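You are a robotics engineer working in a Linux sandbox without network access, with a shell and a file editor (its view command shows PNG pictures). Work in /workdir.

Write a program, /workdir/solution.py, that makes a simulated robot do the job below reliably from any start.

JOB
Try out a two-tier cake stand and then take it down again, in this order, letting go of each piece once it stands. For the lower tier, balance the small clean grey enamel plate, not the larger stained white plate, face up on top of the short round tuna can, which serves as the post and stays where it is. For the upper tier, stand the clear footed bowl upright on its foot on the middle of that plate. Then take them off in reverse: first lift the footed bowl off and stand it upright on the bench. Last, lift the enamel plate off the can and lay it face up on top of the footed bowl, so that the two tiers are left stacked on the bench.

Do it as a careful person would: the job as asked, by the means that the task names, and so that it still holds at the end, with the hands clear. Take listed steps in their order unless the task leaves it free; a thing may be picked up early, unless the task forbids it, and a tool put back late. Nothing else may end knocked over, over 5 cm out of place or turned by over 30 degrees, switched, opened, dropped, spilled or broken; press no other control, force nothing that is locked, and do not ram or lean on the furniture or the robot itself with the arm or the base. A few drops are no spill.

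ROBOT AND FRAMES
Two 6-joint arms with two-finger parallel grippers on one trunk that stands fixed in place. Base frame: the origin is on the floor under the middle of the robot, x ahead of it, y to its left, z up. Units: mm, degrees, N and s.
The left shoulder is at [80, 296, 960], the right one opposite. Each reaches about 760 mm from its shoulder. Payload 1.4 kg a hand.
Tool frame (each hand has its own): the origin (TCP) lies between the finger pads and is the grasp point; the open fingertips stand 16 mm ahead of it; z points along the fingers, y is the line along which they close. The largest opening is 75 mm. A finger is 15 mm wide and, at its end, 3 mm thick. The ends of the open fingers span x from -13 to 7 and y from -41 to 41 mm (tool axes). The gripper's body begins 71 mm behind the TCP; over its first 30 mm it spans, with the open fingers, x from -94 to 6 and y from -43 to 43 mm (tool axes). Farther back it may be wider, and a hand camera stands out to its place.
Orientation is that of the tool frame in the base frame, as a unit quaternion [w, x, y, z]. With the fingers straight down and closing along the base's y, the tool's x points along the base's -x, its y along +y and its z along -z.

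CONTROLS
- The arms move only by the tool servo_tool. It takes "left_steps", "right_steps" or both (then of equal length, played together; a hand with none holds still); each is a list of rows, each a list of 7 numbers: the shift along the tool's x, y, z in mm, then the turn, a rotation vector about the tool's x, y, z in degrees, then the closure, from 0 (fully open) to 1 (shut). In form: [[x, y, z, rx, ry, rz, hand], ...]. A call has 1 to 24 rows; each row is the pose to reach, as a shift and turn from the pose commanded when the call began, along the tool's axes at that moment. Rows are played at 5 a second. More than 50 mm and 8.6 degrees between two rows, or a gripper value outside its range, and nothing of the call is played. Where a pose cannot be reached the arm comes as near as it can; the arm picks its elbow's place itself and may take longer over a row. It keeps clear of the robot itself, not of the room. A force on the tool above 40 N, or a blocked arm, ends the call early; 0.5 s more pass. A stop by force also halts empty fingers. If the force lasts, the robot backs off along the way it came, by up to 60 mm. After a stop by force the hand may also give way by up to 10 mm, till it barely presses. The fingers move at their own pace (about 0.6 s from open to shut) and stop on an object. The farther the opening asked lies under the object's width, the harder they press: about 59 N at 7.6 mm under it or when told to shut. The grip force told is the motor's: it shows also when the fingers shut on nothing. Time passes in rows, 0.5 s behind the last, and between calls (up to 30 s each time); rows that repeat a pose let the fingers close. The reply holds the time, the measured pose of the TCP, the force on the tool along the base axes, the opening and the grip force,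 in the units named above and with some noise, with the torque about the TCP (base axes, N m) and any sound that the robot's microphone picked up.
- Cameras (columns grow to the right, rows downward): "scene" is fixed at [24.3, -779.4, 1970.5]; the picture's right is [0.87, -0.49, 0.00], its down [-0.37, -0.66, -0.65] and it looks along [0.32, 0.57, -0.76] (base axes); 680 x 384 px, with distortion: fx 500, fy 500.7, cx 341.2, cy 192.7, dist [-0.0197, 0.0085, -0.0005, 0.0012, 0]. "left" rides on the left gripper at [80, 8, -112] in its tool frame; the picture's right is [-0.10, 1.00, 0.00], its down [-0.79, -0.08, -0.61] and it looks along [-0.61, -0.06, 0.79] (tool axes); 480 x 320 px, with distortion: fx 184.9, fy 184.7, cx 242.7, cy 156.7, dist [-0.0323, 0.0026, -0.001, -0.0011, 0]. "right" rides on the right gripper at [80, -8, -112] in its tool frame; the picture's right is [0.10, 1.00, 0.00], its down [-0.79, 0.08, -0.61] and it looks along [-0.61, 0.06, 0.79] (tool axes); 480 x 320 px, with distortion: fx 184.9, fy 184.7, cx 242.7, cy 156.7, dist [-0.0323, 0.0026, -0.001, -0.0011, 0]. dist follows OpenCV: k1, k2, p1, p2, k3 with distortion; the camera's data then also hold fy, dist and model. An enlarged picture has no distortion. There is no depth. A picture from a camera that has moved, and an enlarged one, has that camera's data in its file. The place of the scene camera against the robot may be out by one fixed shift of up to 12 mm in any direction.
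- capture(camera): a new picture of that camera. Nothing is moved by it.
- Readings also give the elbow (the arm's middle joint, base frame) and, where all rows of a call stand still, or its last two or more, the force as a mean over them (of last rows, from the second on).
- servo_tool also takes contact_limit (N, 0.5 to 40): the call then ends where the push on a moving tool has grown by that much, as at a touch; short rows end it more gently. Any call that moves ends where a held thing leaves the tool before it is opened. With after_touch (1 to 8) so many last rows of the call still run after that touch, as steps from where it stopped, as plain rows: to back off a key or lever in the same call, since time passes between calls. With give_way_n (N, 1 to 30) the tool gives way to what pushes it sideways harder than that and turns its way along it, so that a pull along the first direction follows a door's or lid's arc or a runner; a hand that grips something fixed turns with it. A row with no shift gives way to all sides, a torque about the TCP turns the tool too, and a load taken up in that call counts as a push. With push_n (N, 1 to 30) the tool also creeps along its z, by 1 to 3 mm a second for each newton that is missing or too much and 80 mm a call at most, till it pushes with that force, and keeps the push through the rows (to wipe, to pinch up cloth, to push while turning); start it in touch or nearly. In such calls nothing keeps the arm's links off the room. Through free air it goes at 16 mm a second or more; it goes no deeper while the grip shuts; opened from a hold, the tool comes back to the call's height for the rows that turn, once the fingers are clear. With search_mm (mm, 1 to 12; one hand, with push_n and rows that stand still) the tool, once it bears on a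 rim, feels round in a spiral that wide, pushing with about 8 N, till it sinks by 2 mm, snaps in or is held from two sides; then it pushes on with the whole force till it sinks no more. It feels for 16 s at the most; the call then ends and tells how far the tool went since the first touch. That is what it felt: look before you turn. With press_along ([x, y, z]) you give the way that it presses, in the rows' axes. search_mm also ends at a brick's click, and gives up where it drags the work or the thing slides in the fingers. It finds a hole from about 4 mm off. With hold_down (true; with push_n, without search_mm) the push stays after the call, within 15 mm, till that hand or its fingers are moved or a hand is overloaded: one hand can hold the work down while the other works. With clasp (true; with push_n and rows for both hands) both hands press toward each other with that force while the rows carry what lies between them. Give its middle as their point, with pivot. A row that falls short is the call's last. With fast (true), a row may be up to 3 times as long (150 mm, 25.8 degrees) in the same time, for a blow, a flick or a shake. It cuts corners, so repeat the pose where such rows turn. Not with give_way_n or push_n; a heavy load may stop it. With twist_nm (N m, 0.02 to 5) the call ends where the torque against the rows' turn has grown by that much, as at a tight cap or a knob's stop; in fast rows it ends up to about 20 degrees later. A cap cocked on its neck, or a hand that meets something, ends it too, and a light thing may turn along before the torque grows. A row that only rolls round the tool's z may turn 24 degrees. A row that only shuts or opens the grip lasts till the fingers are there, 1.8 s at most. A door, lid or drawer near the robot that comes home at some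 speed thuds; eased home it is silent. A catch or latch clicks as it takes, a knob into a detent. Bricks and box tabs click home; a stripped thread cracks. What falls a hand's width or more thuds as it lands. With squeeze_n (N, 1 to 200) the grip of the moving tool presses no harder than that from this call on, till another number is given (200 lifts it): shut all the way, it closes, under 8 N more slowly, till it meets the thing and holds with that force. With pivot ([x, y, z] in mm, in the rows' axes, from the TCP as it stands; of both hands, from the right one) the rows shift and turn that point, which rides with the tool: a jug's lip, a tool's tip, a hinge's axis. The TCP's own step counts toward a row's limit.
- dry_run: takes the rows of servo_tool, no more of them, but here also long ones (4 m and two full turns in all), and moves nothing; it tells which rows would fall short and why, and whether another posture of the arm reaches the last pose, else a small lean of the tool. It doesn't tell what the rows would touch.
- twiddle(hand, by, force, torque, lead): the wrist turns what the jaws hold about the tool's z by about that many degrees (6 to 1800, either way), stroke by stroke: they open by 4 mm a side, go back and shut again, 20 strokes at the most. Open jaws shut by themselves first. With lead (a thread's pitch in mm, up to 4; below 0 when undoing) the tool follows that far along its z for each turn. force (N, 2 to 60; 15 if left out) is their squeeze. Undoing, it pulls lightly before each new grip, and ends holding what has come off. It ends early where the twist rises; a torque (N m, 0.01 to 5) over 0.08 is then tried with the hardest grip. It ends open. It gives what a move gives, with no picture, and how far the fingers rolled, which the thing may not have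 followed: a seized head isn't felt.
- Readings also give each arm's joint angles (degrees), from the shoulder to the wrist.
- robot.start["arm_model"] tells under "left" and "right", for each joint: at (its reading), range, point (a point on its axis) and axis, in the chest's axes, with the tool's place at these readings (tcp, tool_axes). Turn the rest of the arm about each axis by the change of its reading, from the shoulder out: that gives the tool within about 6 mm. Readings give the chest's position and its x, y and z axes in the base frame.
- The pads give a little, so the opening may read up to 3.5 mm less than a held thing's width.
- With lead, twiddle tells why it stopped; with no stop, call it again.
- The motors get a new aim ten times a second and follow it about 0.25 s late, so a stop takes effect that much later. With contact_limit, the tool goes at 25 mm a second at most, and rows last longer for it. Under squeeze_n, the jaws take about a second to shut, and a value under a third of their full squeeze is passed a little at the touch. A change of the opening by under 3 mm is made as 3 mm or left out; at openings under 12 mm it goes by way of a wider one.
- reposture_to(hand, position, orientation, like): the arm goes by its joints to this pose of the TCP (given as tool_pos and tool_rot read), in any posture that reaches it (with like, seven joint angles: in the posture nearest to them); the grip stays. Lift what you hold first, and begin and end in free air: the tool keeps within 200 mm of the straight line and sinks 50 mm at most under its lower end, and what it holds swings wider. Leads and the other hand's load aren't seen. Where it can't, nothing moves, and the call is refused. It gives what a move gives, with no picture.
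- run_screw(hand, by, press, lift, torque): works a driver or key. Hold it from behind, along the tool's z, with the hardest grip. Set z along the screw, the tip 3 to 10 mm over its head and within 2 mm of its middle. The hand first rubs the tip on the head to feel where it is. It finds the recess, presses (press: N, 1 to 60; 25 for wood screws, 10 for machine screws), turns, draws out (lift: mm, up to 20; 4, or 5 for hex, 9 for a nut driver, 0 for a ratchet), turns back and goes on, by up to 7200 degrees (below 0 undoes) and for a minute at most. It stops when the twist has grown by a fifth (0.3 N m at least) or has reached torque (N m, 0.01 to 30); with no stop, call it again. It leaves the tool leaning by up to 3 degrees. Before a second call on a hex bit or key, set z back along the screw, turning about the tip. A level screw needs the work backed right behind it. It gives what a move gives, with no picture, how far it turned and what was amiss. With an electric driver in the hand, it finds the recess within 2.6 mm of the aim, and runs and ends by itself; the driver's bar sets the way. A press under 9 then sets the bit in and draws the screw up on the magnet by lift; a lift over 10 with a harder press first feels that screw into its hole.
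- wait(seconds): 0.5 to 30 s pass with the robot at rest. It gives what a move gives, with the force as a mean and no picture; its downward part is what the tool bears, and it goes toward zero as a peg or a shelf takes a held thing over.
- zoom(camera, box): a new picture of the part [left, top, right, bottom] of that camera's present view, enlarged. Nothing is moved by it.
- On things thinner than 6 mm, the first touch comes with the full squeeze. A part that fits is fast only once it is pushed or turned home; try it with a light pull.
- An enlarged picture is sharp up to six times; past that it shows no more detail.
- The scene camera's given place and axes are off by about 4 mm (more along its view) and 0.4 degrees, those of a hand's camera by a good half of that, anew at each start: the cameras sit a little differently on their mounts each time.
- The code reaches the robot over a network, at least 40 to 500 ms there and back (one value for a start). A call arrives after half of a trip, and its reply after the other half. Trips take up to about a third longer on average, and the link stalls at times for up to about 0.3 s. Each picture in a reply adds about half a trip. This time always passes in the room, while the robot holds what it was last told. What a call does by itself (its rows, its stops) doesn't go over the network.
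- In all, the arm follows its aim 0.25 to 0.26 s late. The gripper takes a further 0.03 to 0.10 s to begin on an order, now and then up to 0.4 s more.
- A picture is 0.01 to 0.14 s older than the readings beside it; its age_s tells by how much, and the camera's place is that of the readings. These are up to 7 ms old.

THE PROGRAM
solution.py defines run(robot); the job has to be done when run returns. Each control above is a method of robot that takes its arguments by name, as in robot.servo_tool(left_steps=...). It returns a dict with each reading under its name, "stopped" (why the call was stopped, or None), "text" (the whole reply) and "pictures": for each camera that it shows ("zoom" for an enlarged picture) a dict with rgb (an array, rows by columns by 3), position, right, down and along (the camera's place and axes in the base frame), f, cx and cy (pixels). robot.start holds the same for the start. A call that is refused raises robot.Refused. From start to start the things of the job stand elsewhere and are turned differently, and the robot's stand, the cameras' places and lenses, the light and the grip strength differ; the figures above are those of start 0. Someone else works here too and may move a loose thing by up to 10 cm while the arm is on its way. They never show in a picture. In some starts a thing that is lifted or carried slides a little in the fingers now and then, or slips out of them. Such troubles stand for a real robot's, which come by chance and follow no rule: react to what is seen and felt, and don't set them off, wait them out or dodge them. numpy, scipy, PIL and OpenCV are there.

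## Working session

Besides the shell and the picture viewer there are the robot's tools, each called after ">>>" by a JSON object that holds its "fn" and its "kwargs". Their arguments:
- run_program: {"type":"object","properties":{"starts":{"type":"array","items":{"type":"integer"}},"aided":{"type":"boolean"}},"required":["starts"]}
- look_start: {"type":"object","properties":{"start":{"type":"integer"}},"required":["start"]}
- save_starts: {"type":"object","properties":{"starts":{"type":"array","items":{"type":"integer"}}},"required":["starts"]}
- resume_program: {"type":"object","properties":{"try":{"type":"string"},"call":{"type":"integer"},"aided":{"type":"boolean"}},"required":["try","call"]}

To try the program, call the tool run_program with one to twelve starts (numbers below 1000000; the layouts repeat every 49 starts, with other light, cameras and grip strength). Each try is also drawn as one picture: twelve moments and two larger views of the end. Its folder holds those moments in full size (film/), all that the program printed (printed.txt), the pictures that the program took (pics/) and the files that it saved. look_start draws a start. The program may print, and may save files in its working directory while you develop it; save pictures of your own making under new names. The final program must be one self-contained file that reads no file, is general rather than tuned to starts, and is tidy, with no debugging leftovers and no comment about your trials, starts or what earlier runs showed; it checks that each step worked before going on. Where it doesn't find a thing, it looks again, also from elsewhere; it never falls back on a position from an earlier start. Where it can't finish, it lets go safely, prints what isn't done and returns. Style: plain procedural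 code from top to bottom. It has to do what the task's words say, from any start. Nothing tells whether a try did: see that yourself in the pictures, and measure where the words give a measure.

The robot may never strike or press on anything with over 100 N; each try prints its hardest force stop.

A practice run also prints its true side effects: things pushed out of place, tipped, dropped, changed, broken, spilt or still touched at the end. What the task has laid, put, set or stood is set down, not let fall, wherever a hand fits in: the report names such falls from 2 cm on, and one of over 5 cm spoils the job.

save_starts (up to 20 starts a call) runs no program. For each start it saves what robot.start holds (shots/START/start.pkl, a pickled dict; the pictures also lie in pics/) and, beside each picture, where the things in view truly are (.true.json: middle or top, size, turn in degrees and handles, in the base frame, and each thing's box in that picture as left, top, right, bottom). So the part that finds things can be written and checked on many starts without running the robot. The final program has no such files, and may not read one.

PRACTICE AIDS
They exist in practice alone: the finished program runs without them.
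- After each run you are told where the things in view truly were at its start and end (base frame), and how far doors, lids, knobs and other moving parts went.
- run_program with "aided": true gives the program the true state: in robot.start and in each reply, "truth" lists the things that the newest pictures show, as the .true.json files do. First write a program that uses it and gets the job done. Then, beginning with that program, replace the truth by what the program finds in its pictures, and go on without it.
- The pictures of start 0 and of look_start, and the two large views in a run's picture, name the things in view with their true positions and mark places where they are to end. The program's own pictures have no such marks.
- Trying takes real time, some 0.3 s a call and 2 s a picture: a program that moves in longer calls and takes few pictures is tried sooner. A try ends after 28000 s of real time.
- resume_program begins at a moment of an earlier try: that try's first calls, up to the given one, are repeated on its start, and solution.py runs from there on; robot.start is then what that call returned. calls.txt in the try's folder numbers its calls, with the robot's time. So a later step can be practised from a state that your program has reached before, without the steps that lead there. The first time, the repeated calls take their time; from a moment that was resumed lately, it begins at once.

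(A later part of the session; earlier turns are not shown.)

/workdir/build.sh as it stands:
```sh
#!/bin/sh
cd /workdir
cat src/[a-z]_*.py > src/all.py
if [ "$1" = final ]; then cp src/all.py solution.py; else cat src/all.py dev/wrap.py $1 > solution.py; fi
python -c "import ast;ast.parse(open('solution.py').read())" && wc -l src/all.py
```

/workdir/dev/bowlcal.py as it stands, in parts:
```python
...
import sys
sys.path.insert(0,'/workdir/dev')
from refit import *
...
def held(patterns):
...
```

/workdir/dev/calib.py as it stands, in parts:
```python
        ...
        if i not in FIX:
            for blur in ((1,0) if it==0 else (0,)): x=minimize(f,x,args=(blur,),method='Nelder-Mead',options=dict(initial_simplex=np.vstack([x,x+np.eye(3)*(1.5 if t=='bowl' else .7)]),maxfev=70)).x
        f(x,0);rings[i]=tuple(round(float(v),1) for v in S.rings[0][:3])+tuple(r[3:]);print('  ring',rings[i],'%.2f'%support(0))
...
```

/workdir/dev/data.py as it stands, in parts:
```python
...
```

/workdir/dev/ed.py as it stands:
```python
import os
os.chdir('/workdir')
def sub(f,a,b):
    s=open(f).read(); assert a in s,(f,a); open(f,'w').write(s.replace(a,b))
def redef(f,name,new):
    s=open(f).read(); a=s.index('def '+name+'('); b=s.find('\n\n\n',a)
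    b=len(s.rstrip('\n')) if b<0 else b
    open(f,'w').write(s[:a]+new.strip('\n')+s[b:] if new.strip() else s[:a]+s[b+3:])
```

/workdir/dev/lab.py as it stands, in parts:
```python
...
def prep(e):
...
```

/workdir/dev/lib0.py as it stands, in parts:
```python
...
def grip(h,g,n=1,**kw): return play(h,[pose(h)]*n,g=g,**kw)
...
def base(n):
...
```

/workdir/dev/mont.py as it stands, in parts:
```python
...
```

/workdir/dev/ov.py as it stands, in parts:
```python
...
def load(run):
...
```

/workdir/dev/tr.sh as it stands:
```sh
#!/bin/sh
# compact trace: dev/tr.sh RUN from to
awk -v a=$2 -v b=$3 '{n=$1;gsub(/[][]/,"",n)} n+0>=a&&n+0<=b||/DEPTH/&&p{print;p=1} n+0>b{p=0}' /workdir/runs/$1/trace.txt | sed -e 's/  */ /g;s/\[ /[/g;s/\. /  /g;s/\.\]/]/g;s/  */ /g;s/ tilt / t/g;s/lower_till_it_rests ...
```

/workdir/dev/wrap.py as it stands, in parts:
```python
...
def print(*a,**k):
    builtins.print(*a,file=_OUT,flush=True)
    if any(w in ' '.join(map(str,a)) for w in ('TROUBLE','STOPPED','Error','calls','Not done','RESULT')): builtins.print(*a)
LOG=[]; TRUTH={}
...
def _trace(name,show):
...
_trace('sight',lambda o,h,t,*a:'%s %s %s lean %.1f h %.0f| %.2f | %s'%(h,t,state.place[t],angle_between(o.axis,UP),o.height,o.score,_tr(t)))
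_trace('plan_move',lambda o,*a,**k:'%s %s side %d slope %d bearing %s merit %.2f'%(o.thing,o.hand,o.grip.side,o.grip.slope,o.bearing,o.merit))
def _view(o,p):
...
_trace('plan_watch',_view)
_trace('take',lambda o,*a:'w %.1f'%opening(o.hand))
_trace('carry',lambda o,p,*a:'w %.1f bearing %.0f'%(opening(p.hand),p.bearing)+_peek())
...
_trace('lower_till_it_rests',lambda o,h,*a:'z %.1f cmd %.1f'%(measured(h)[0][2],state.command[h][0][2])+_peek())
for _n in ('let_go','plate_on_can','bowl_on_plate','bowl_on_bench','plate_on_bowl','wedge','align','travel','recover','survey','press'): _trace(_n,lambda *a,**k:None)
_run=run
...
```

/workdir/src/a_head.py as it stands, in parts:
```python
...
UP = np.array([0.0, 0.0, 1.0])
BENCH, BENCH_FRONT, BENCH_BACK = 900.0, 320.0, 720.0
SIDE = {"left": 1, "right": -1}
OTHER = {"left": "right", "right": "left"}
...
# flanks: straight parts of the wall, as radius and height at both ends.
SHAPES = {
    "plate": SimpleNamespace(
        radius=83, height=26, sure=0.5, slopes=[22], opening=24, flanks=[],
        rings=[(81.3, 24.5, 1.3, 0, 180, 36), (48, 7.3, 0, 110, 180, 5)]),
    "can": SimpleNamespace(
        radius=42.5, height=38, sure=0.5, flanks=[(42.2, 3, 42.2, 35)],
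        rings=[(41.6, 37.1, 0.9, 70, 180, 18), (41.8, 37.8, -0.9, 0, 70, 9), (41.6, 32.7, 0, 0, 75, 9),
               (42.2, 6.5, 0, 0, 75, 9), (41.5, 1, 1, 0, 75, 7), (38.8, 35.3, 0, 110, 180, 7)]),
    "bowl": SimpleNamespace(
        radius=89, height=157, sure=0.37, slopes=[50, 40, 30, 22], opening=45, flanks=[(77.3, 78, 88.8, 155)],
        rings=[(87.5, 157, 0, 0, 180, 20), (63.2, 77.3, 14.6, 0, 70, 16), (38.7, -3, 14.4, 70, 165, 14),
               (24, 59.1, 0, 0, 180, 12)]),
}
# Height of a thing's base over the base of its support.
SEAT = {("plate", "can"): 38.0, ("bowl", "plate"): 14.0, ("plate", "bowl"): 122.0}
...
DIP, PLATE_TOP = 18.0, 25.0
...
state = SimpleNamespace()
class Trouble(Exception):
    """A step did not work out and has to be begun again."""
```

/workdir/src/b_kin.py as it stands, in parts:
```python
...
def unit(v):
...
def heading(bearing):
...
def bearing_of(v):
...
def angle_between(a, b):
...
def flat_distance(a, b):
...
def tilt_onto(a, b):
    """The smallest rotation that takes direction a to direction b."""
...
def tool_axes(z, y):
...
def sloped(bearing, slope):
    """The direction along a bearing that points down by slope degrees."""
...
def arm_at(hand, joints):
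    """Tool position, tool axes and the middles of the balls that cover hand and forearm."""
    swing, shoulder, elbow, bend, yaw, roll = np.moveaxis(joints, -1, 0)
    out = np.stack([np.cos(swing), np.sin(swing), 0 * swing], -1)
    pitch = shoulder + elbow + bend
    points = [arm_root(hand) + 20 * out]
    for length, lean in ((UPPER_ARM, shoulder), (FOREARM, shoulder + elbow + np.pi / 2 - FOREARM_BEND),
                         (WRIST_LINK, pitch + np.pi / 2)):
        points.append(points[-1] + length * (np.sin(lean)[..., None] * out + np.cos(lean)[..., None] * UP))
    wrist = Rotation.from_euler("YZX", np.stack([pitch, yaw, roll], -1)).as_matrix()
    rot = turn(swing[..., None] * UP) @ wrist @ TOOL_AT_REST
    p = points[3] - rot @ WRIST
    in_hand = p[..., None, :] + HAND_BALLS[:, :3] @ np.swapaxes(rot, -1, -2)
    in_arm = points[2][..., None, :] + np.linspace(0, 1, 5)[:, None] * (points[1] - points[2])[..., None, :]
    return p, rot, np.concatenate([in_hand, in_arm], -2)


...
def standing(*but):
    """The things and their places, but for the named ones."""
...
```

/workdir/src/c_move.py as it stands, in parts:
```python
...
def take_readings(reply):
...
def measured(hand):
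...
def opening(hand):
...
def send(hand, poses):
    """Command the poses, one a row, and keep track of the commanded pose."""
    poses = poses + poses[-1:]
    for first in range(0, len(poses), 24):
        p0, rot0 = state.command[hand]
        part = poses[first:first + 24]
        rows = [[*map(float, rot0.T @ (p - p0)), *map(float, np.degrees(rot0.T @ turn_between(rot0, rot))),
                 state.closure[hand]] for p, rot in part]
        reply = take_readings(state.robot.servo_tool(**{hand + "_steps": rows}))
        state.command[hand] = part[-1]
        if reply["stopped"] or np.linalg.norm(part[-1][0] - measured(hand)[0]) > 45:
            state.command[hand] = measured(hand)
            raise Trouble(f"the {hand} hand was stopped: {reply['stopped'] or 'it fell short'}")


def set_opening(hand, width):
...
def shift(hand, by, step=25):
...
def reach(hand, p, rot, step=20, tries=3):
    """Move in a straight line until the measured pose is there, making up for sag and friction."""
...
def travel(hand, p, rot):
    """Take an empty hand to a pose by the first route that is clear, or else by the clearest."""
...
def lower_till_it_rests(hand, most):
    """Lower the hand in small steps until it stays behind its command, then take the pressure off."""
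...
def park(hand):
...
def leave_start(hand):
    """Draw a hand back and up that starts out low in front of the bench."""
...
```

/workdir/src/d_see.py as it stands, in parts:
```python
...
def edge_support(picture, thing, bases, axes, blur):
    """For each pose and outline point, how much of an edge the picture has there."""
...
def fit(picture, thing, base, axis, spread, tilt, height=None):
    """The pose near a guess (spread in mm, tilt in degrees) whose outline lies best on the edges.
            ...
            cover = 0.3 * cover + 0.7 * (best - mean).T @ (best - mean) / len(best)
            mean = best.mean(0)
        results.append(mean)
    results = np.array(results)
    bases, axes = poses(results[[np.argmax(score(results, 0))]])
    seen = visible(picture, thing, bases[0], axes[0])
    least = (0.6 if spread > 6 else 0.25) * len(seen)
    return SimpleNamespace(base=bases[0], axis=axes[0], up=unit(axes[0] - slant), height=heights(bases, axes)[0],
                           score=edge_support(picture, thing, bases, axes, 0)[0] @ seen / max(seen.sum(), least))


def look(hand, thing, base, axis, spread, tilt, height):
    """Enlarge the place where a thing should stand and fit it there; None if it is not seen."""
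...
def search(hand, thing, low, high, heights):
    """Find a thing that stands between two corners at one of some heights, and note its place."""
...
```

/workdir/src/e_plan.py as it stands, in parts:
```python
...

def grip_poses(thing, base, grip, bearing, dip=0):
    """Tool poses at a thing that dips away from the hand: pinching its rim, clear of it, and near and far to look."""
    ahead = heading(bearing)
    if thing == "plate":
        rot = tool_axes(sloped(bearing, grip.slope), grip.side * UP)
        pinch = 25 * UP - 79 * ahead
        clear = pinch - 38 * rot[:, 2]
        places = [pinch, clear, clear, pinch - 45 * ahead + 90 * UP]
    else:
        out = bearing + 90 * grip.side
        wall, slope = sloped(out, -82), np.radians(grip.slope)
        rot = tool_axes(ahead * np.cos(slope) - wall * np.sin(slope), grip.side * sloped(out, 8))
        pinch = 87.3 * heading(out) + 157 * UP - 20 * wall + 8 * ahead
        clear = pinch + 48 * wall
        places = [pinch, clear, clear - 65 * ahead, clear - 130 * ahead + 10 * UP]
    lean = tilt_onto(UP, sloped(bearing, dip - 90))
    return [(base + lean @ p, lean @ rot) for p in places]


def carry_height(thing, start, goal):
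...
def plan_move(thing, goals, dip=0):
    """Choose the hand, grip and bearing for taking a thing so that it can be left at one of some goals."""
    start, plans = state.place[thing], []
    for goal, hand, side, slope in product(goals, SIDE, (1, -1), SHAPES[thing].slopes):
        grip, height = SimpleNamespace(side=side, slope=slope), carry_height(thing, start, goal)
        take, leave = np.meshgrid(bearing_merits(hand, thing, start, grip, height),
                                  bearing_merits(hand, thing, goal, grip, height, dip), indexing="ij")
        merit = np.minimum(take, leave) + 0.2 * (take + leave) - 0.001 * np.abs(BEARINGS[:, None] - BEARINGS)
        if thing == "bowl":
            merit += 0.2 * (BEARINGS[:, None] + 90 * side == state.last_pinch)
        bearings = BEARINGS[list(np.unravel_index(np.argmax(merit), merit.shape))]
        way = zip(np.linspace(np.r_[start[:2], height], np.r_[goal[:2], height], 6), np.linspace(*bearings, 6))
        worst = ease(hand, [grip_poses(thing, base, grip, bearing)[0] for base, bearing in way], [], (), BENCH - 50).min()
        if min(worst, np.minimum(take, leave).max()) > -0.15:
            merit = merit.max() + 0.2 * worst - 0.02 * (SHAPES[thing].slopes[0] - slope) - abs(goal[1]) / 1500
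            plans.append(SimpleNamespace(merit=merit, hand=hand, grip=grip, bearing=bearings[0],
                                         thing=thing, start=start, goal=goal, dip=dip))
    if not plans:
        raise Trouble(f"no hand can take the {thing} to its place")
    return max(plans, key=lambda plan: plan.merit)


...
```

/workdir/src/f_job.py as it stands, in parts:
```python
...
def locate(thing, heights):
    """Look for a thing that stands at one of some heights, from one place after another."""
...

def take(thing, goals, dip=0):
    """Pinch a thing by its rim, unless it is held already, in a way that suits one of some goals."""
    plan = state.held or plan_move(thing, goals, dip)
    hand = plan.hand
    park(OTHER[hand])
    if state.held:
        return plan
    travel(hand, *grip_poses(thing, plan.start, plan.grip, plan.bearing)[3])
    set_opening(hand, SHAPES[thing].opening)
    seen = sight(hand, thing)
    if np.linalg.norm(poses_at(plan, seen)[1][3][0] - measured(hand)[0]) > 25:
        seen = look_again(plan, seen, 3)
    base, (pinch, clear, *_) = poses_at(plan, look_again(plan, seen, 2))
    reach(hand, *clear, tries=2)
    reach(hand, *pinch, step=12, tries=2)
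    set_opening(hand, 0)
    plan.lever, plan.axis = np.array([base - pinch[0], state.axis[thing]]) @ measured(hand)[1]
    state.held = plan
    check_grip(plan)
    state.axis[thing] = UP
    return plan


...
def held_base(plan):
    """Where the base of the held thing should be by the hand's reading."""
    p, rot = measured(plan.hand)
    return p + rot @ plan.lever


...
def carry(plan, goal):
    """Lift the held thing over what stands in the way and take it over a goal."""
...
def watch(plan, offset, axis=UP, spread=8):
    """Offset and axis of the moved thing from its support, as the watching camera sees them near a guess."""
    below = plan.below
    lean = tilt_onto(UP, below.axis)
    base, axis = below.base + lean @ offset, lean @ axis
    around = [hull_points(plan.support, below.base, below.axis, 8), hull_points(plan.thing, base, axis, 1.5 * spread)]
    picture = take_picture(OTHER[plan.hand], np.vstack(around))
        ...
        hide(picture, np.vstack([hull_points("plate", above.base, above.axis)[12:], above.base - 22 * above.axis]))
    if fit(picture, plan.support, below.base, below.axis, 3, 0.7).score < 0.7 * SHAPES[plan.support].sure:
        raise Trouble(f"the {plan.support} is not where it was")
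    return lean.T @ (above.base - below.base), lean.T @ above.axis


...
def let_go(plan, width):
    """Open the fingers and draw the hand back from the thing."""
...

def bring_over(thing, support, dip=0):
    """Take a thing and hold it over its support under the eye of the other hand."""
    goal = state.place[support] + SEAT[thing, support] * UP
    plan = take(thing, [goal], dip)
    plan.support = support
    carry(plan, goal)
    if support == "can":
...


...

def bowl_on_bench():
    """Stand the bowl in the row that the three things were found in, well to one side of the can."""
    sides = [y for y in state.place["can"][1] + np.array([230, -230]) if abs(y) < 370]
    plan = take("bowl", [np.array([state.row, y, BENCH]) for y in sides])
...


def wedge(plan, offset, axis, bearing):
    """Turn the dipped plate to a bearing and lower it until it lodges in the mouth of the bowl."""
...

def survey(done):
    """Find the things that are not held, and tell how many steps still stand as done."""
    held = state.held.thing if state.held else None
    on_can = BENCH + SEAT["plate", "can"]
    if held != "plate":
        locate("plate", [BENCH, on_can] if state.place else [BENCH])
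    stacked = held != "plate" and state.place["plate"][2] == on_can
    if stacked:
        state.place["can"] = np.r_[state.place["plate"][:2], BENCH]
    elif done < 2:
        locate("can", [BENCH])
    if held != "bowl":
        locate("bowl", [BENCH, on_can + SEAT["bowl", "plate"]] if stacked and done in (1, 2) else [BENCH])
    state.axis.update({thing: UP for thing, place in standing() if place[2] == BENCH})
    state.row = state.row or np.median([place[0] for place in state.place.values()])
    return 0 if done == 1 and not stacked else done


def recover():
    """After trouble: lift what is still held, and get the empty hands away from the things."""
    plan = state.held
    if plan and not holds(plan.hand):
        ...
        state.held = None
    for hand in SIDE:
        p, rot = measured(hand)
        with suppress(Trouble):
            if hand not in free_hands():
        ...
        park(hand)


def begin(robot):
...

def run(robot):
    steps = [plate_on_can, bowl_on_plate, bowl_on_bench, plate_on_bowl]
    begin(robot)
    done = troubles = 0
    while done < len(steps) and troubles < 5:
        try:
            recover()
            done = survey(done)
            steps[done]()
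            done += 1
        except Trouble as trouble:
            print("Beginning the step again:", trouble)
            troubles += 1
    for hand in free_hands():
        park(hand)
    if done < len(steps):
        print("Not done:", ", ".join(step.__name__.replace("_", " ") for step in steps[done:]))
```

View /workdir/view/z.png

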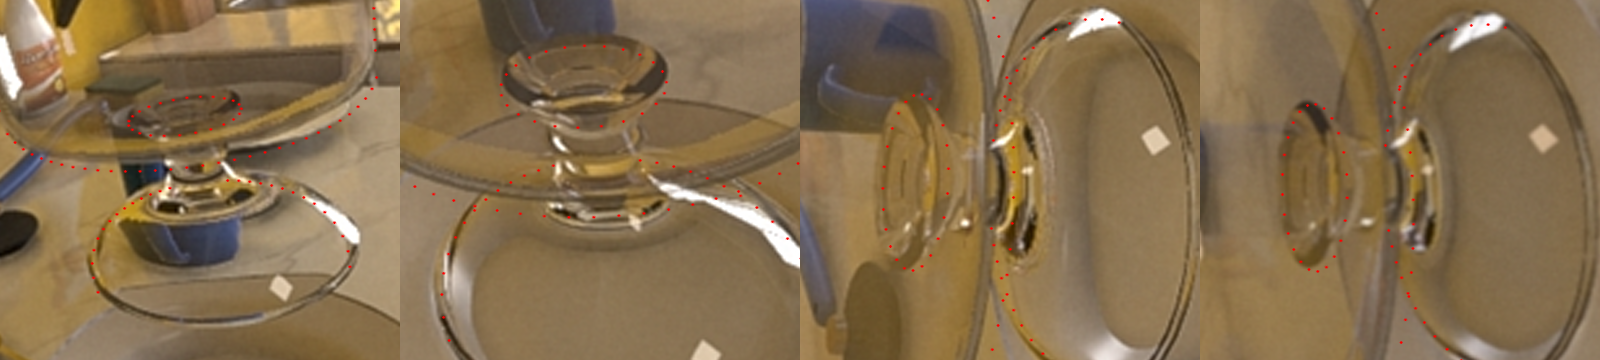

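```bash
cd /workdir && cat > dev/bowlcal2.py <<'E'
import sys
sys.path.insert(0,'/workdir/dev')
from bowlcal import *
from scipy.optimize import minimize
D=held(sys.argv[1].split(','));S=SHAPES['bowl']
for d in D:
    d.p=prep(d.e)
def errs(tag):
    E=[]
    for d in D:
        s=fit(d.p,'bowl',*d.args);ray=unit(d.c-d.p['position']);h=heading(bearing_of(ray));e=s.base-d.base
        E.append([e@h,e@np.cross(UP,h),e[2],angle_between(s.axis,d.axis),s.score*100]);d.fit=s
    E=np.array(E);print(tag,'along,side,z,tilt,score mean',E.mean(0),'std',E.std(0),'max',abs(E).max(0),'minscore %.0f'%E[:,4].min())
def support(blur): return np.mean([edge_support(d.p,'bowl',d.base[None],d.axis[None],blur).mean() for d in D])
errs('before')
S.rings=S.rings+[(54,1.5,1,0,85,16)]
for it in range(2):
    rings,flanks=list(S.rings),list(S.flanks)
    for i,r in enumerate(rings):
        def f(x,blur):
            S.rings=[(r[0]+x[0],r[1]+x[1],r[2]+(x[2] if abs(r[2])>3 else 0),*r[3:])];S.flanks=[];return -support(blur)+0.0005*(np.array(x)**2).sum()
        x=np.array([0,2.5*(it==0 and i<4),0])
        for blur in ((2,1) if it==0 else (1,0)): x=minimize(f,x,args=(blur,),method='Nelder-Mead',options=dict(initial_simplex=np.vstack([x,x+np.eye(3)*1.2]),maxfev=60)).x
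        f(x,0);rings[i]=tuple(round(float(v),1) for v in S.rings[0][:3])+tuple(r[3:]);print(rings[i],'%.2f'%support(0),end=' ')
    for i,r in enumerate(flanks):
        def f(x):
            S.flanks=[(r[0]+x[0],r[1],r[2]+x[1],r[3])];S.rings=[];return -support(1-it)+0.001*(np.array(x)**2).sum()
        x=minimize(f,[0,0],method='Nelder-Mead',options=dict(initial_simplex=np.vstack([[0,0],np.eye(2)*.7]),maxfev=40)).x
        f(x);flanks[i]=tuple(round(float(v),1) for v in S.flanks[0]);print(flanks[i],'%.2f'%support(0))
    S.rings,S.flanks=rings,flanks
    errs('after')
    for d in D:   # keep the true range, take the sideways place and axis from the fit
        eye=d.p['position'];c=d.fit.base+78.5*d.fit.axis;d.axis=d.fit.axis;d.base=eye+unit(c-eye)*np.linalg.norm(d.c-eye)-78.5*d.axis
E
python dev/bowlcal2.py 030,031
```

```text
before along,side,z,tilt,score mean [ 1.7 -0.1  2.8  0.2 46.6] std [4.  1.1 2.  0.4 3.1] max [10.4  3.2  6.5  1.3 53.8] minscore 38
(88.3, 158.8, 0.0, 0, 180, 20) 0.22 (63.5, 78.8, 12.9, 0, 70, 16) 0.48 (39.7, -1.6, 14.4, 70, 165, 14) 0.40 (23.5, 62.6, 0.0, 0, 180, 12) 0.48 (53.8, 3.3, 1.0, 0, 85, 16) 0.58 (77.9, 78.0, 88.7, 155.0) 0.40
after along,side,z,tilt,score mean [ 0.6  0.2  0.3  0.6 49.7] std [2.8 1.1 1.9 0.5 3.3] max [ 8.7  2.9  7.2  2.4 56.2] minscore 43
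(88.2, 158.6, 0.0, 0, 180, 20) 0.26 (65.0, 80.1, 13.1, 0, 70, 16) 0.55 (38.8, -2.1, 15.6, 70, 165, 14) 0.44 (23.8, 62.2, 0.0, 0, 180, 12) 0.56 (53.5, 3.3, 1.0, 0, 85, 16) 0.61 (78.7, 78.0, 88.1, 155.0) 0.41
after along,side,z,tilt,score mean [ 0.3 -0.3  0.2  0.4 51.8] std [2.3 0.4 0.6 0.5 3.5] max [ 9.7  1.5  2.   2.6 58. ] minscore 44
```

```bash
cd /workdir && python - <<'E'
exec(open('dev/ed.py').read())
f='src/a_head.py'
s=open(f).read();a=s.index('SHAPES = {');b=s.index('# Height of a thing')
open(f,'w').write(s[:a]+'''SHAPES = {
    "plate": SimpleNamespace(
        radius=83, height=26, sure=0.5, slopes=[22], opening=24, flanks=[],
        rings=[(80.5, 24.4, 1.3, 0, 180, 36), (47.5, 7.3, 0, 110, 180, 5)]),
    "can": SimpleNamespace(
        radius=42.5, height=38, sure=0.5, flanks=[(42.3, 3, 42.3, 35)],
        rings=[(41.7, 37.2, 0.9, 70, 180, 18), (41.9, 37.9, -0.9, 0, 70, 9), (41.7, 32.8, 0, 0, 75, 9),
               (42.3, 6.5, 0, 0, 75, 9), (41.6, 1, 1, 0, 75, 7), (38.9, 35.4, 0, 110, 180, 7)]),
    "bowl": SimpleNamespace(
        radius=89, height=157, sure=0.37, slopes=[50, 40, 30, 22], opening=45, flanks=[(77.9, 77.2, 87.2, 153.5)],
        rings=[(87.3, 157, 0, 0, 180, 20), (64.3, 79.3, 13, 0, 70, 16), (23.6, 61.6, 0, 0, 180, 12),
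               (38.4, -2.1, 15.4, 70, 165, 14), (53, 3.3, 1, 0, 85, 16)]),
}
'''+s[b:])
E
./build.sh
cat > dev/t3.py <<'E'
import sys
sys.path.insert(0,'/workdir/dev')
from refit import *
out=[]
for d in sorted(glob.glob('/workdir/runs/031*')):
    L=pickle.load(open(d+'/log.pkl','rb'))
    for e in L:
        if e['kind']=='pic' and e['pic']['f']>200 and e['stage'][-1] in('sight','look_again','locate') and e['truth'].get('bowl',{}).get('tilt',9)==0:
            fs=[f for f in L if f['kind']=='fit' and f['n']==e['n'] and f['thing']=='bowl' and f['score']>.4]
            if fs: f=fs[0];p=prep(e);s=fit(p,'bowl',*f['args']);out.append((f['score']*100,s.score*100,s.height-900))
out=np.array(out);print(len(out),out.mean(0),out.std(0),out.min(0),out.max(0))
E
python dev/t3.py
```

```text
1005 src/all.py
31 [56.1 53.5  0.5] [4.1 4.9 2.3] [45.4 46.  -5.7] [65.7 71.3  5.6]
```

>>> {"fn": "run_program", "kwargs": {"starts": [0,3,35], "aided": true}}

```text
start 0: the program ran to its end; ended at 522 s after 310 calls; force stops 0; side effects: none; picture: runs/032_start0/film.png
truly, at the start (base frame, mm): enamel plate middle [454.0, 226.0, 913.0], turned -85.0 degrees; can of tuna middle [429.0, -18.0, 919.0], turned -30.0 degrees; footed trifle bowl middle [465.0, -284.0, 978.0], turned -39.0 degrees; tiled bench top [760.0, 20.0, 900.0], turned -90.0 degrees; cutlery drawer middle [586.0, -305.0, 746.0], slid to 0.1 (shut 0.0, open 380.0); towel drawer middle [586.0, 345.0, 746.0], slid to 0.0 (shut 0.0, open 380.0); mug middle [700.0, 320.0, 947.0], turned -120.0 degrees; mug middle [710.0, -280.0, 947.0], turned 110.0 degrees; cereal bowl middle [720.0, 100.0, 934.0], turned -90.0 degrees
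truly, at the end (base frame, mm): enamel plate middle [467.0, -238.0, 1037.0], turned -116.0 degrees; can of tuna middle [429.0, -18.0, 919.0], turned -30.0 degrees; footed trifle bowl middle [469.0, -238.0, 978.0], turned -54.0 degrees; tiled bench top [760.0, 20.0, 900.0], turned -90.0 degrees
truly, parts that move: cutlery drawer slides from 0 (shut) to 380 (open) mm: 0.1 at the start, 0.1 to 0.1 on the way, 0.1 at the end; towel drawer slides from 0 (shut) to 380 (open) mm: 0 at the start, 0 to 0 on the way, 0 at the end
[45] TROUBLE in plate_on_can/watch : the can is not where it was
[62] TROUBLE in survey/locate : the can is nowhere to be seen
calls 310 time 521.8 cpu 129

start 3: the program ran to its end; ended at 423 s after 259 calls; force stops 0; side effects: none; picture: runs/032_start3/film.png
truly, at the start (base frame, mm): enamel plate middle [458.0, 186.0, 913.0], turned -16.0 degrees; can of tuna middle [424.0, -14.0, 919.0], turned 90.0 degrees; footed trifle bowl middle [515.0, -265.0, 978.0], turned -106.0 degrees; tiled bench top [760.0, 20.0, 900.0], turned -90.0 degrees; towel drawer middle [586.0, 345.0, 746.0], slid to 0.0 (shut 0.0, open 380.0); cutlery drawer middle [586.0, -305.0, 746.0], slid to 0.1 (shut 0.0, open 380.0); mug middle [700.0, 320.0, 947.0], turned -120.0 degrees; mug middle [710.0, -280.0, 947.0], turned 110.0 degrees
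truly, at the end (base frame, mm): enamel plate middle [463.0, -239.0, 1036.0], turned -45.0 degrees; can of tuna middle [424.0, -14.0, 919.0], turned 90.0 degrees; footed trifle bowl middle [464.0, -238.0, 978.0], turned -99.0 degrees; tiled bench top [760.0, 20.0, 900.0], turned -90.0 degrees
truly, parts that move: towel drawer slides from 0 (shut) to 380 (open) mm: 0 at the start, 0 to 0 on the way, 0 at the end; cutlery drawer slides from 0 (shut) to 380 (open) mm: 0.1 at the start, 0.1 to 0.1 on the way, 0.1 at the end
calls 259 time 423.1 cpu 98

start 35: the program ran to its end; ended at 339 s after 151 calls; force stops 0; side effects: none; picture: runs/032_start35/film.png
truly, at the start (base frame, mm): enamel plate middle [532.0, 366.0, 913.0], turned -80.0 degrees; can of tuna middle [625.0, 114.0, 919.0], turned 112.0 degrees; footed trifle bowl middle [517.0, -158.0, 978.0], turned -129.0 degrees; tiled bench top [810.0, 170.0, 900.0], turned -90.0 degrees; cutlery drawer middle [636.0, -155.0, 746.0], slid to 0.1 (shut 0.0, open 380.0); towel drawer middle [636.0, 495.0, 746.0], slid to 0.0 (shut 0.0, open 380.0)
truly, at the end (base frame, mm): enamel plate middle [629.0, 114.0, 951.0], turned -110.0 degrees; can of tuna middle [625.0, 114.0, 919.0], turned 112.0 degrees; footed trifle bowl middle [517.0, -158.0, 978.0], turned -129.0 degrees; tiled bench top [810.0, 170.0, 900.0], turned -90.0 degrees
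truly, parts that move: cutlery drawer slides from 0 (shut) to 380 (open) mm: 0.1 at the start, 0.1 to 0.1 on the way, 0.1 at the end; towel drawer slides from 0 (shut) to 380 (open) mm: 0 at the start, 0 to 0 on the way, 0 at the end; kitchen scale tare button slides from 0 (shut) to 2 (open) mm: -0 at the start, -0 to -0 on the way, -0 at the end
[78] TROUBLE in bowl_on_plate/take/sight : the bowl is not where it was
[94] TROUBLE in bowl_on_plate/take/sight : the bowl is not where it was
[114] TROUBLE in bowl_on_plate/take/sight : the bowl is not where it was
[132] TROUBLE in bowl_on_plate/take/sight : the bowl is not where it was
[150] TROUBLE in bowl_on_plate/take/sight : the bowl is not where it was
Not done: g, g, g
calls 151 time 338.8 cpu 142
```

```bash
cd /workdir && cat > dev/res.py <<'E'
# one line per key event of runs
import sys,glob,re
for pat in sys.argv[1:]:
  for d in sorted(glob.glob(f'/workdir/runs/{pat}*')):
    T=open(d+'/trace.txt').read().split('\n');out=[]
    def tv(l):
        m=re.search(r'TRUE \[(.*?)\] tilt (\d+) err \[(.*?)\]',l)
        if m: return 'true(%s)t%s e(%s)'%(','.join(x.rstrip('.') for x in m[1].split()),m[2],','.join(x.rstrip('.') for x in m[3].split()))
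        m=re.search(r'watch \[(.*?)\] tilt ([\d.]+)',l)
        return 'seen(%s)t%s'%(','.join('%.0f'%float(x) for x in m[1].split()),m[2]) if m else '?'
    for i,l in enumerate(T):
        if 'plan_move' in l: w=l.split();out.append('\n  %s %s %s%s/%s'%(w[0],w[2],w[3][0],w[5],w[7]))
        elif ' take w' in l or ' carry w' in l: out.append('w'+l.split()[3])
        elif 'TROUBLE' in l: out.append('!'+l.split()[0]+l.split(' in ')[1].split(' ')[0].split('/')[-1])
        elif 'DEPTH' in l: out.append('D%.1f'%float(l.split()[1])+(re.sub(r'true\(.*?,.*?,(.*?)\)t(\d+).*',r'(\1,t\2)',tv(T[i-1])) if 'TRUE' in T[i-1] else ''))
        elif 'lower_till' in l and 'bowl c' in l: out.append('bench '+l.split('] ')[-1].split()[0])
        elif ' watch ' in l and (i+1==len(T) or not any(k in T[i+1] for k in(' watch ','lower_till','DEPTH'))): out.append(tv(l))
    print(d.split('/')[-1],' '.join(out))
E
python dev/res.py 032; python dev/ov.py c4 s0.7 032_start0 45 032_start35 75 76 78
```

```text
032_start0 
  [12] plate l-1/22 w3.5 w3.5 ![45]watch ![62]locate w3.5 w3.5 true(3,-2,38)t0 e(-1,0,0) 
  [103] bowl r-1/40 w5.9 w5.2 true(1,-0,15)t2 e(2,2,1) 
  [144] bowl r-1/40 w6.4 w5.6 bench t3 
  [185] plate r-1/22 w3.5 w3.5 D148.3(124,t14) D144.0(121,t15) D142.5(119,t15) D147.5(125,t14) true(-3,-0,125)t4 e(8,-2,-2)
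032_start3 
  [12] plate l-1/22 w4.2 w4.1 true(6,2,38)t0 e(-2,-3,2) 
  [62] bowl r-1/40 w4.9 w4.9 true(-3,2,15)t3 e(-1,1,0) 
  [106] bowl r-1/40 w4.2 w4.2 bench t6 
  [148] plate r1/22 w3.7 w3.7 D143.9(121,t14) D140.2(118,t16) D148.1(124,t13) true(-2,-1,124)t5 e(5,2,-2)
032_start35 
  [13] plate l1/22 w3.6 w3.6 true(4,-0,38)t0 e(1,-1,1) 
  [71] bowl r1/22 ![78]sight 
  [89] bowl r1/22 ![94]sight 
  [107] bowl r1/22 ![114]sight 
  [125] bowl r1/22 ![132]sight 
  [143] bowl r1/22 ![150]sight
```

View /workdir/view/z.png

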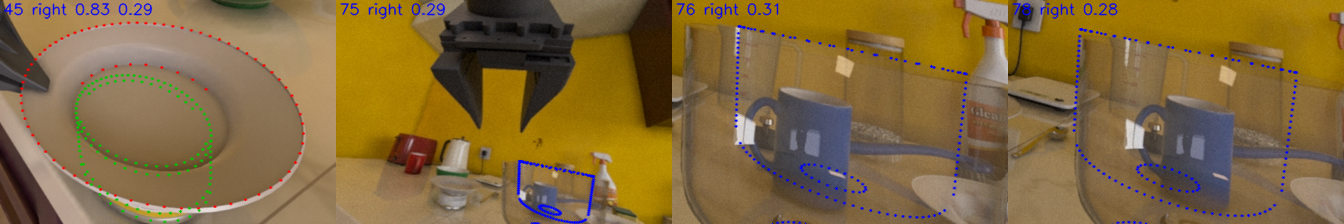

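```bash
cd /workdir && python - <<'E'
exec(open('dev/ed.py').read())
f='src/e_plan.py'
redef(f,'grip_poses','''def grip_poses(thing, base, grip, bearing, dip=0):
    """Tool poses at a thing that dips away from the hand: pinching its rim, clear of it, and near and far to look."""
    ahead = heading(bearing)
    if thing == "plate":
        rots = [tool_axes(sloped(bearing, grip.slope), grip.side * UP)] * 4
        pinch = PLATE_TOP * UP - 79 * ahead
        clear = pinch - 38 * rots[0][:, 2]
        places = [pinch, clear, clear, pinch - 45 * ahead + 90 * UP]
    else:
        out = bearing + 90 * grip.side
        wall = sloped(out, -82)
        rots = [tool_axes(ahead * np.cos(slope) - wall * np.sin(slope), grip.side * sloped(out, 8))
                for slope in np.radians([grip.slope] * 3 + [max(grip.slope, 42)])]
        pinch = 87.3 * heading(out) + 157 * UP - 20 * wall + 8 * ahead
        clear = pinch + 48 * wall
        places = [pinch, clear, clear - 65 * ahead, clear - 130 * ahead + 10 * UP]
    lean = tilt_onto(UP, sloped(bearing, dip - 90))
    return [(base + lean @ p, lean @ rot) for p, rot in zip(places, rots)]
''')
sub(f,'''    if not plans:
        raise Trouble(f"no hand can take the {thing} to its place")
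    return max(plans, key=lambda plan: plan.merit)''','''    return max(plans, key=lambda plan: plan.merit, default=None)''')
sub(f,'''can be left at one of some goals."""''','''can be left at one of some goals, or None."""''')
f='src/d_see.py'
sub(f,'''                           score=edge''','''                           share=seen.mean(), score=edge''')
f='src/c_move.py'
sub(f,'''        reply = take_readings(state.robot.servo_tool(**{hand + "_steps": rows}))
''','''        try:
            reply = take_readings(state.robot.servo_tool(**{hand + "_steps": rows}))
        except state.robot.Refused as refusal:
            raise Trouble(f"a move of the {hand} hand was refused: {refusal}") from None
''')
f='src/f_job.py'
sub(f,'''    if fit(picture, plan.support, below.base, below.axis, 3, 0.7).score < 0.7 * SHAPES[plan.support].sure:
''','''    again = fit(picture, plan.support, below.base, below.axis, 3, 0.7)
    if again.share > 0.4 and again.score < 0.7 * SHAPES[plan.support].sure:
''')
s=open(f).read();a=s.index('def take(');b=s.index('    travel(hand, *grip_poses(thing, plan.start')
open(f,'w').write(s[:a]+'''def take(plan):
    """Pinch a thing by its rim, unless it is held already."""
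    hand, thing = plan.hand, plan.thing
    park(OTHER[hand])
    if state.held:
        return
'''+s[b:])
sub(f,'''    state.axis[thing] = UP
    return plan
''','''    state.axis[thing] = UP
''')
sub(f,'''    plan = take(thing, [goal], dip)
    plan.support = support
''','''    plan = state.held or plan_move(thing, [goal], dip)
    if not plan:
        stand_on_bench(thing)
        raise Trouble(f"no hand could take the {thing} all the way to the {support}")
    plan.support = support
    take(plan)
''')
sub(f,'''def bring_over(''','''def stand_on_bench(thing):
    """Stand a thing on a free spot of the row in which the three things were found."""
    spots = [np.array([state.row, y, BENCH]) for y in range(-360, 361, 45)]
    spots = [spot for spot in spots if all(flat_distance(spot, place) > 215 for _, place in standing(thing))]
    plan = state.held or plan_move(thing, spots)
    if not plan or not spots:
        raise Trouble(f"no hand can take the {thing} to a free spot")
    take(plan)
    carry(plan, min(spots, key=lambda spot: flat_distance(spot, plan.goal)))
    shift(plan.hand, (BENCH + 32 - held_base(plan)[2]) * UP, 15)
    lower_till_it_rests(plan.hand, 70)
    let_go(plan, SHAPES[thing].opening)


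def bring_over(''')
redef(f,'bowl_on_bench','''def bowl_on_bench():
    stand_on_bench("bowl")
''')
s=open(f).read();a=s.index('    p, rot = measured(plan.hand)\n    let_go(plan, 14)');b=s.index('def survey(')
open(f,'w').write(s[:a]+'''    if not 132 < height < 162 or flat_distance(offset + PLATE_TOP * axis, np.zeros(3)) > 14:
        raise Trouble("the plate has not lodged in the bowl")
    pinch = measured(plan.hand)
    let_go(plan, 14)
    press_level(plan, pinch, *watch(plan, offset, axis))


def press_level(plan, pinch, offset, axis):
    """Press the high edge of the lodged plate down with shut fingers, until they rest on the bowl's rim."""
    set_opening(plan.hand, 0)
    for inward in (-4, -1, 2):
        reach(plan.hand, pinch[0] + 30 * UP + inward * heading(plan.bearing), pinch[1])
        lower_till_it_rests(plan.hand, 70)
        shift(plan.hand, 50 * UP)
        offset, axis = watch(plan, (offset + 123 * UP) / 2, unit(axis + UP), 10)
        if angle_between(axis, UP) < 7.5:
            return
    print(f"The plate lies on the bowl, but leans by {angle_between(axis, UP):.0f} degrees.")


'''+s[b:])
redef(f,'survey','''def survey(done):
    """Find the things that are not held, and tell how many steps stand as done."""
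    held = state.held.thing if state.held else None
    on_can, on_bowl = BENCH + SEAT["plate", "can"], BENCH + SEAT["plate", "bowl"]
    if held != "plate":
        locate("plate", [BENCH] if not state.place else [BENCH, on_can, on_bowl] if done == 3 else [BENCH, on_can])
    stacked = held != "plate" and state.place["plate"][2] == on_can
    if stacked:
        state.place["can"] = np.r_[state.place["plate"][:2], BENCH]
    elif done < 2:
        locate("can", [BENCH])
    if held != "bowl":
        locate("bowl", [BENCH, on_can + SEAT["bowl", "plate"]] if stacked and done in (1, 2) else [BENCH])
    state.axis.update({thing: UP for thing, place in standing() if place[2] == BENCH})
    state.row = state.row or np.median([place[0] for place in state.place.values()])
    if done == 1 and not stacked:
        if held:
            stand_on_bench(held)
        return 0
    return 4 if held != "plate" and state.place["plate"][2] == on_bowl else done
''')
redef(f,'run','''def run(robot):
    steps = {"the plate on the can": plate_on_can, "the bowl on the plate": bowl_on_plate,
             "the bowl on the bench": bowl_on_bench, "the plate on the bowl": plate_on_bowl}
    begin(robot)
    done = troubles = 0
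    while done < len(steps) and troubles < 5:
        try:
            recover()
            done = survey(done)
            if done < len(steps):
                list(steps.values())[done]()
                done += 1
        except Trouble as trouble:
            print("Looking again, because", trouble)
            troubles += 1
    finish()
    if done < len(steps):
        print("Not done:", ", ".join(list(steps)[done:]))
''')
sub(f,'''def run(robot):''','''def finish():
    """Set down whatever is still held and take both hands away."""
    for _ in range(3):
        with suppress(Trouble):
            recover()
            if not state.held:
                return
            stand_on_bench(state.held.thing)


def run(robot):''')
sub(f,'''    for hand in SIDE:
        leave_start(hand)''','''    for hand in SIDE:
        with suppress(Trouble):
            leave_start(hand)''')
sub('dev/wrap.py',"_trace('take',lambda o,*a:'w %.1f'%opening(o.hand))","_trace('take',lambda o,p:'w %.1f'%opening(p.hand))")
sub('dev/wrap.py',"lambda o,*a,**k:'%s %s side","lambda o,*a,**k:o and '%s %s side")
sub('dev/wrap.py',"'survey','press'","'survey','press_level'")
sub('dev/wrap.py',"'Not done',","'Not done','leans',")
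sub('dev/tr.sh','^Beginning','^Looking')
E
./build.sh
```

```text
1044 src/all.py
```

>>> {"fn": "run_program", "kwargs": {"starts": [35,46,9,26], "aided": true}}

```text
start 35: the program ran to its end; ended at 269 s after 130 calls; force stops 0; side effects: trifle bowl is still touched; picture: runs/033_start35/film.png
truly, at the start (base frame, mm): enamel plate middle [532.0, 366.0, 913.0], turned -80.0 degrees; can of tuna middle [625.0, 114.0, 919.0], turned 112.0 degrees; footed trifle bowl middle [517.0, -158.0, 978.0], turned -129.0 degrees; tiled bench top [810.0, 170.0, 900.0], turned -90.0 degrees; cutlery drawer middle [636.0, -155.0, 746.0], slid to 0.1 (shut 0.0, open 380.0); towel drawer middle [636.0, 495.0, 746.0], slid to 0.0 (shut 0.0, open 380.0)
truly, at the end (base frame, mm): enamel plate middle [627.0, 115.0, 951.0], turned -104.0 degrees; can of tuna middle [625.0, 114.0, 919.0], turned 112.0 degrees; footed trifle bowl middle [598.0, 42.0, 1095.0], turned -97.0 degrees; tiled bench top [810.0, 170.0, 900.0], turned -90.0 degrees; cereal bowl middle [770.0, 250.0, 934.0], turned -90.0 degrees; teaspoon middle [770.0, 50.0, 907.0], turned -5.0 degrees; mug middle [760.0, -130.0, 947.0], turned 110.0 degrees
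truly, parts that move: cutlery drawer slides from 0 (shut) to 380 (open) mm: 0.1 at the start, 0.1 to 0.1 on the way, 0.1 at the end; towel drawer slides from 0 (shut) to 380 (open) mm: 0 at the start, 0 to 0 on the way, 0 at the end; kitchen scale tare button slides from 0 (shut) to 2 (open) mm: -0 at the start, -0 to -0 on the way, -0 at the end; kettle lid turns from 0 (shut) to 82 (open) degrees: -0 at the start, -0 to -0 on the way, -0 at the end
[87] TROUBLE in bowl_on_plate/sight : the plate is not where it was
[104] TROUBLE in bowl_on_plate/carry : the right hand was stopped: it fell short
[115] TROUBLE in bowl_on_plate/align : the right hand cannot reach that far
[125] TROUBLE in bowl_on_plate/carry : the right hand cannot reach that far
[130] TROUBLE in bowl_on_plate/carry : the right hand cannot reach that far
[130] TROUBLE in carry : the right hand cannot reach that far
[130] TROUBLE in carry : the right hand cannot reach that far
[130] TROUBLE in carry : the right hand cannot reach that far
Not done: the bowl on the plate, the bowl on the bench, the plate on the bowl
calls 130 time 268.4 cpu 72

start 46: the program ran to its end; ended at 487 s after 300 calls; force stops 0; side effects: none; picture: runs/033_start46/film.png
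truly, at the start (base frame, mm): enamel plate middle [511.0, 247.0, 913.0], turned 14.0 degrees; can of tuna middle [572.0, 74.0, 919.0], turned 147.0 degrees; footed trifle bowl middle [524.0, -251.0, 978.0], turned -74.0 degrees; tiled bench top [760.0, 20.0, 900.0], turned -90.0 degrees; towel drawer middle [586.0, 345.0, 746.0], slid to 0.0 (shut 0.0, open 380.0); cutlery drawer middle [586.0, -305.0, 746.0], slid to 0.1 (shut 0.0, open 380.0); mug middle [700.0, 320.0, 947.0], turned -120.0 degrees; mug middle [710.0, -280.0, 947.0], turned 110.0 degrees
truly, at the end (base frame, mm): enamel plate middle [538.0, 319.0, 1038.0], turned 16.0 degrees; can of tuna middle [572.0, 74.0, 919.0], turned 147.0 degrees; footed trifle bowl middle [540.0, 319.0, 978.0], turned -57.0 degrees; tiled bench top [760.0, 20.0, 900.0], turned -90.0 degrees
truly, parts that move: towel drawer slides from 0 (shut) to 380 (open) mm: 0 at the start, 0 to 0 on the way, 0 at the end; cutlery drawer slides from 0 (shut) to 380 (open) mm: 0.1 at the start, 0.1 to 0.1 on the way, 0.1 at the end; toaster browning dial turns from 0 (shut) to 250 (open) degrees: 100 at the start, 100 to 100 on the way, 100 at the end; kitchen scale tare button slides from 0 (shut) to 2 (open) mm: -0 at the start, -0 to -0 on the way, -0 at the end; kettle lid turns from 0 (shut) to 82 (open) degrees: -0 at the start, -0 to -0 on the way, -0 at the end; toaster cancel button slides from 0 (shut) to 2 (open) mm: -0 at the start, -0 to -0 on the way, -0 at the end; toaster lever slides from 0 (shut) to 76 (open) mm: -0 at the start, -0 to -0 on the way, -0 at the end
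[77] TROUBLE in bowl_on_plate/take : the bowl is not between the fingers
calls 300 time 487.1 cpu 114

start 9: the program ran to its end; ended at 579 s after 324 calls; force stops 0; side effects: none; picture: runs/033_start9/film.png
truly, at the start (base frame, mm): enamel plate middle [382.0, 226.0, 913.0], turned -92.0 degrees; can of tuna middle [514.0, 66.0, 919.0], turned -4.0 degrees; footed trifle bowl middle [445.0, -142.0, 978.0], turned -83.0 degrees; tiled bench top [710.0, 70.0, 900.0], turned -90.0 degrees; mug middle [650.0, 370.0, 947.0], turned -120.0 degrees; towel drawer middle [536.0, 395.0, 746.0], slid to 0.0 (shut 0.0, open 380.0); cereal bowl middle [670.0, 150.0, 934.0], turned -90.0 degrees
truly, at the end (base frame, mm): enamel plate middle [551.0, -185.0, 1037.0], turned -90.0 degrees; can of tuna middle [514.0, 66.0, 919.0], turned -4.0 degrees; footed trifle bowl middle [552.0, -184.0, 978.0], turned -101.0 degrees; tiled bench top [710.0, 70.0, 900.0], turned -90.0 degrees
truly, parts that move: towel drawer slides from 0 (shut) to 380 (open) mm: 0 at the start, 0 to 0 on the way, 0 at the end; kitchen scale tare button slides from 0 (shut) to 2 (open) mm: -0 at the start, -0 to -0 on the way, -0 at the end; cutlery drawer slides from 0 (shut) to 380 (open) mm: 0.1 at the start, 0.1 to 0.1 on the way, 0.1 at the end; kettle lid turns from 0 (shut) to 82 (open) degrees: -0 at the start, -0 to -0 on the way, -0 at the end
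[127] TROUBLE in bowl_on_bench/take : the bowl is not between the fingers
[202] TROUBLE in plate_on_bowl/sight : the bowl is not where it was
[219] TROUBLE in plate_on_bowl/align/watch : the plate is not to be seen over the bowl
calls 324 time 578.5 cpu 127

start 26: the program ran to its end; ended at 308 s after 170 calls; force stops 0; side effects: none; picture: runs/033_start26/film.png
truly, at the start (base frame, mm): enamel plate middle [511.0, 112.0, 913.0], turned -20.0 degrees; can of tuna middle [624.0, -240.0, 919.0], turned -63.0 degrees; footed trifle bowl middle [560.0, -400.0, 978.0], turned -90.0 degrees; tiled bench top [810.0, -130.0, 900.0], turned -90.0 degrees; towel drawer middle [636.0, 195.0, 746.0], slid to 0.0 (shut 0.0, open 380.0); cutlery drawer middle [636.0, -455.0, 746.0], slid to 0.1 (shut 0.0, open 380.0)
truly, at the end (base frame, mm): enamel plate middle [564.0, 2.0, 913.0], turned -23.0 degrees; can of tuna middle [624.0, -240.0, 919.0], turned -63.0 degrees; footed trifle bowl middle [550.0, -408.0, 978.0], turned -83.0 degrees; tiled bench top [810.0, -130.0, 900.0], turned -90.0 degrees
truly, parts that move: towel drawer slides from 0 (shut) to 380 (open) mm: 0 at the start, 0 to 0 on the way, 0 at the end; cutlery drawer slides from 0 (shut) to 380 (open) mm: 0.1 at the start, 0.1 to 0.1 on the way, 0.1 at the end; kitchen scale tare button slides from 0 (shut) to 2 (open) mm: -0 at the start, -0 to -0 on the way, -0 at the end
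[59] TROUBLE in plate_on_can : the plate has not come down on the can
[77] TROUBLE in survey/locate : the can is nowhere to be seen
[107] TROUBLE in survey/locate : the bowl is nowhere to be seen
[126] TROUBLE in survey/locate : the bowl is nowhere to be seen
[145] TROUBLE in survey/locate : the bowl is nowhere to be seen
Not done: the plate on the can, the bowl on the plate, the bowl on the bench, the plate on the bowl
calls 170 time 308.3 cpu 104
```

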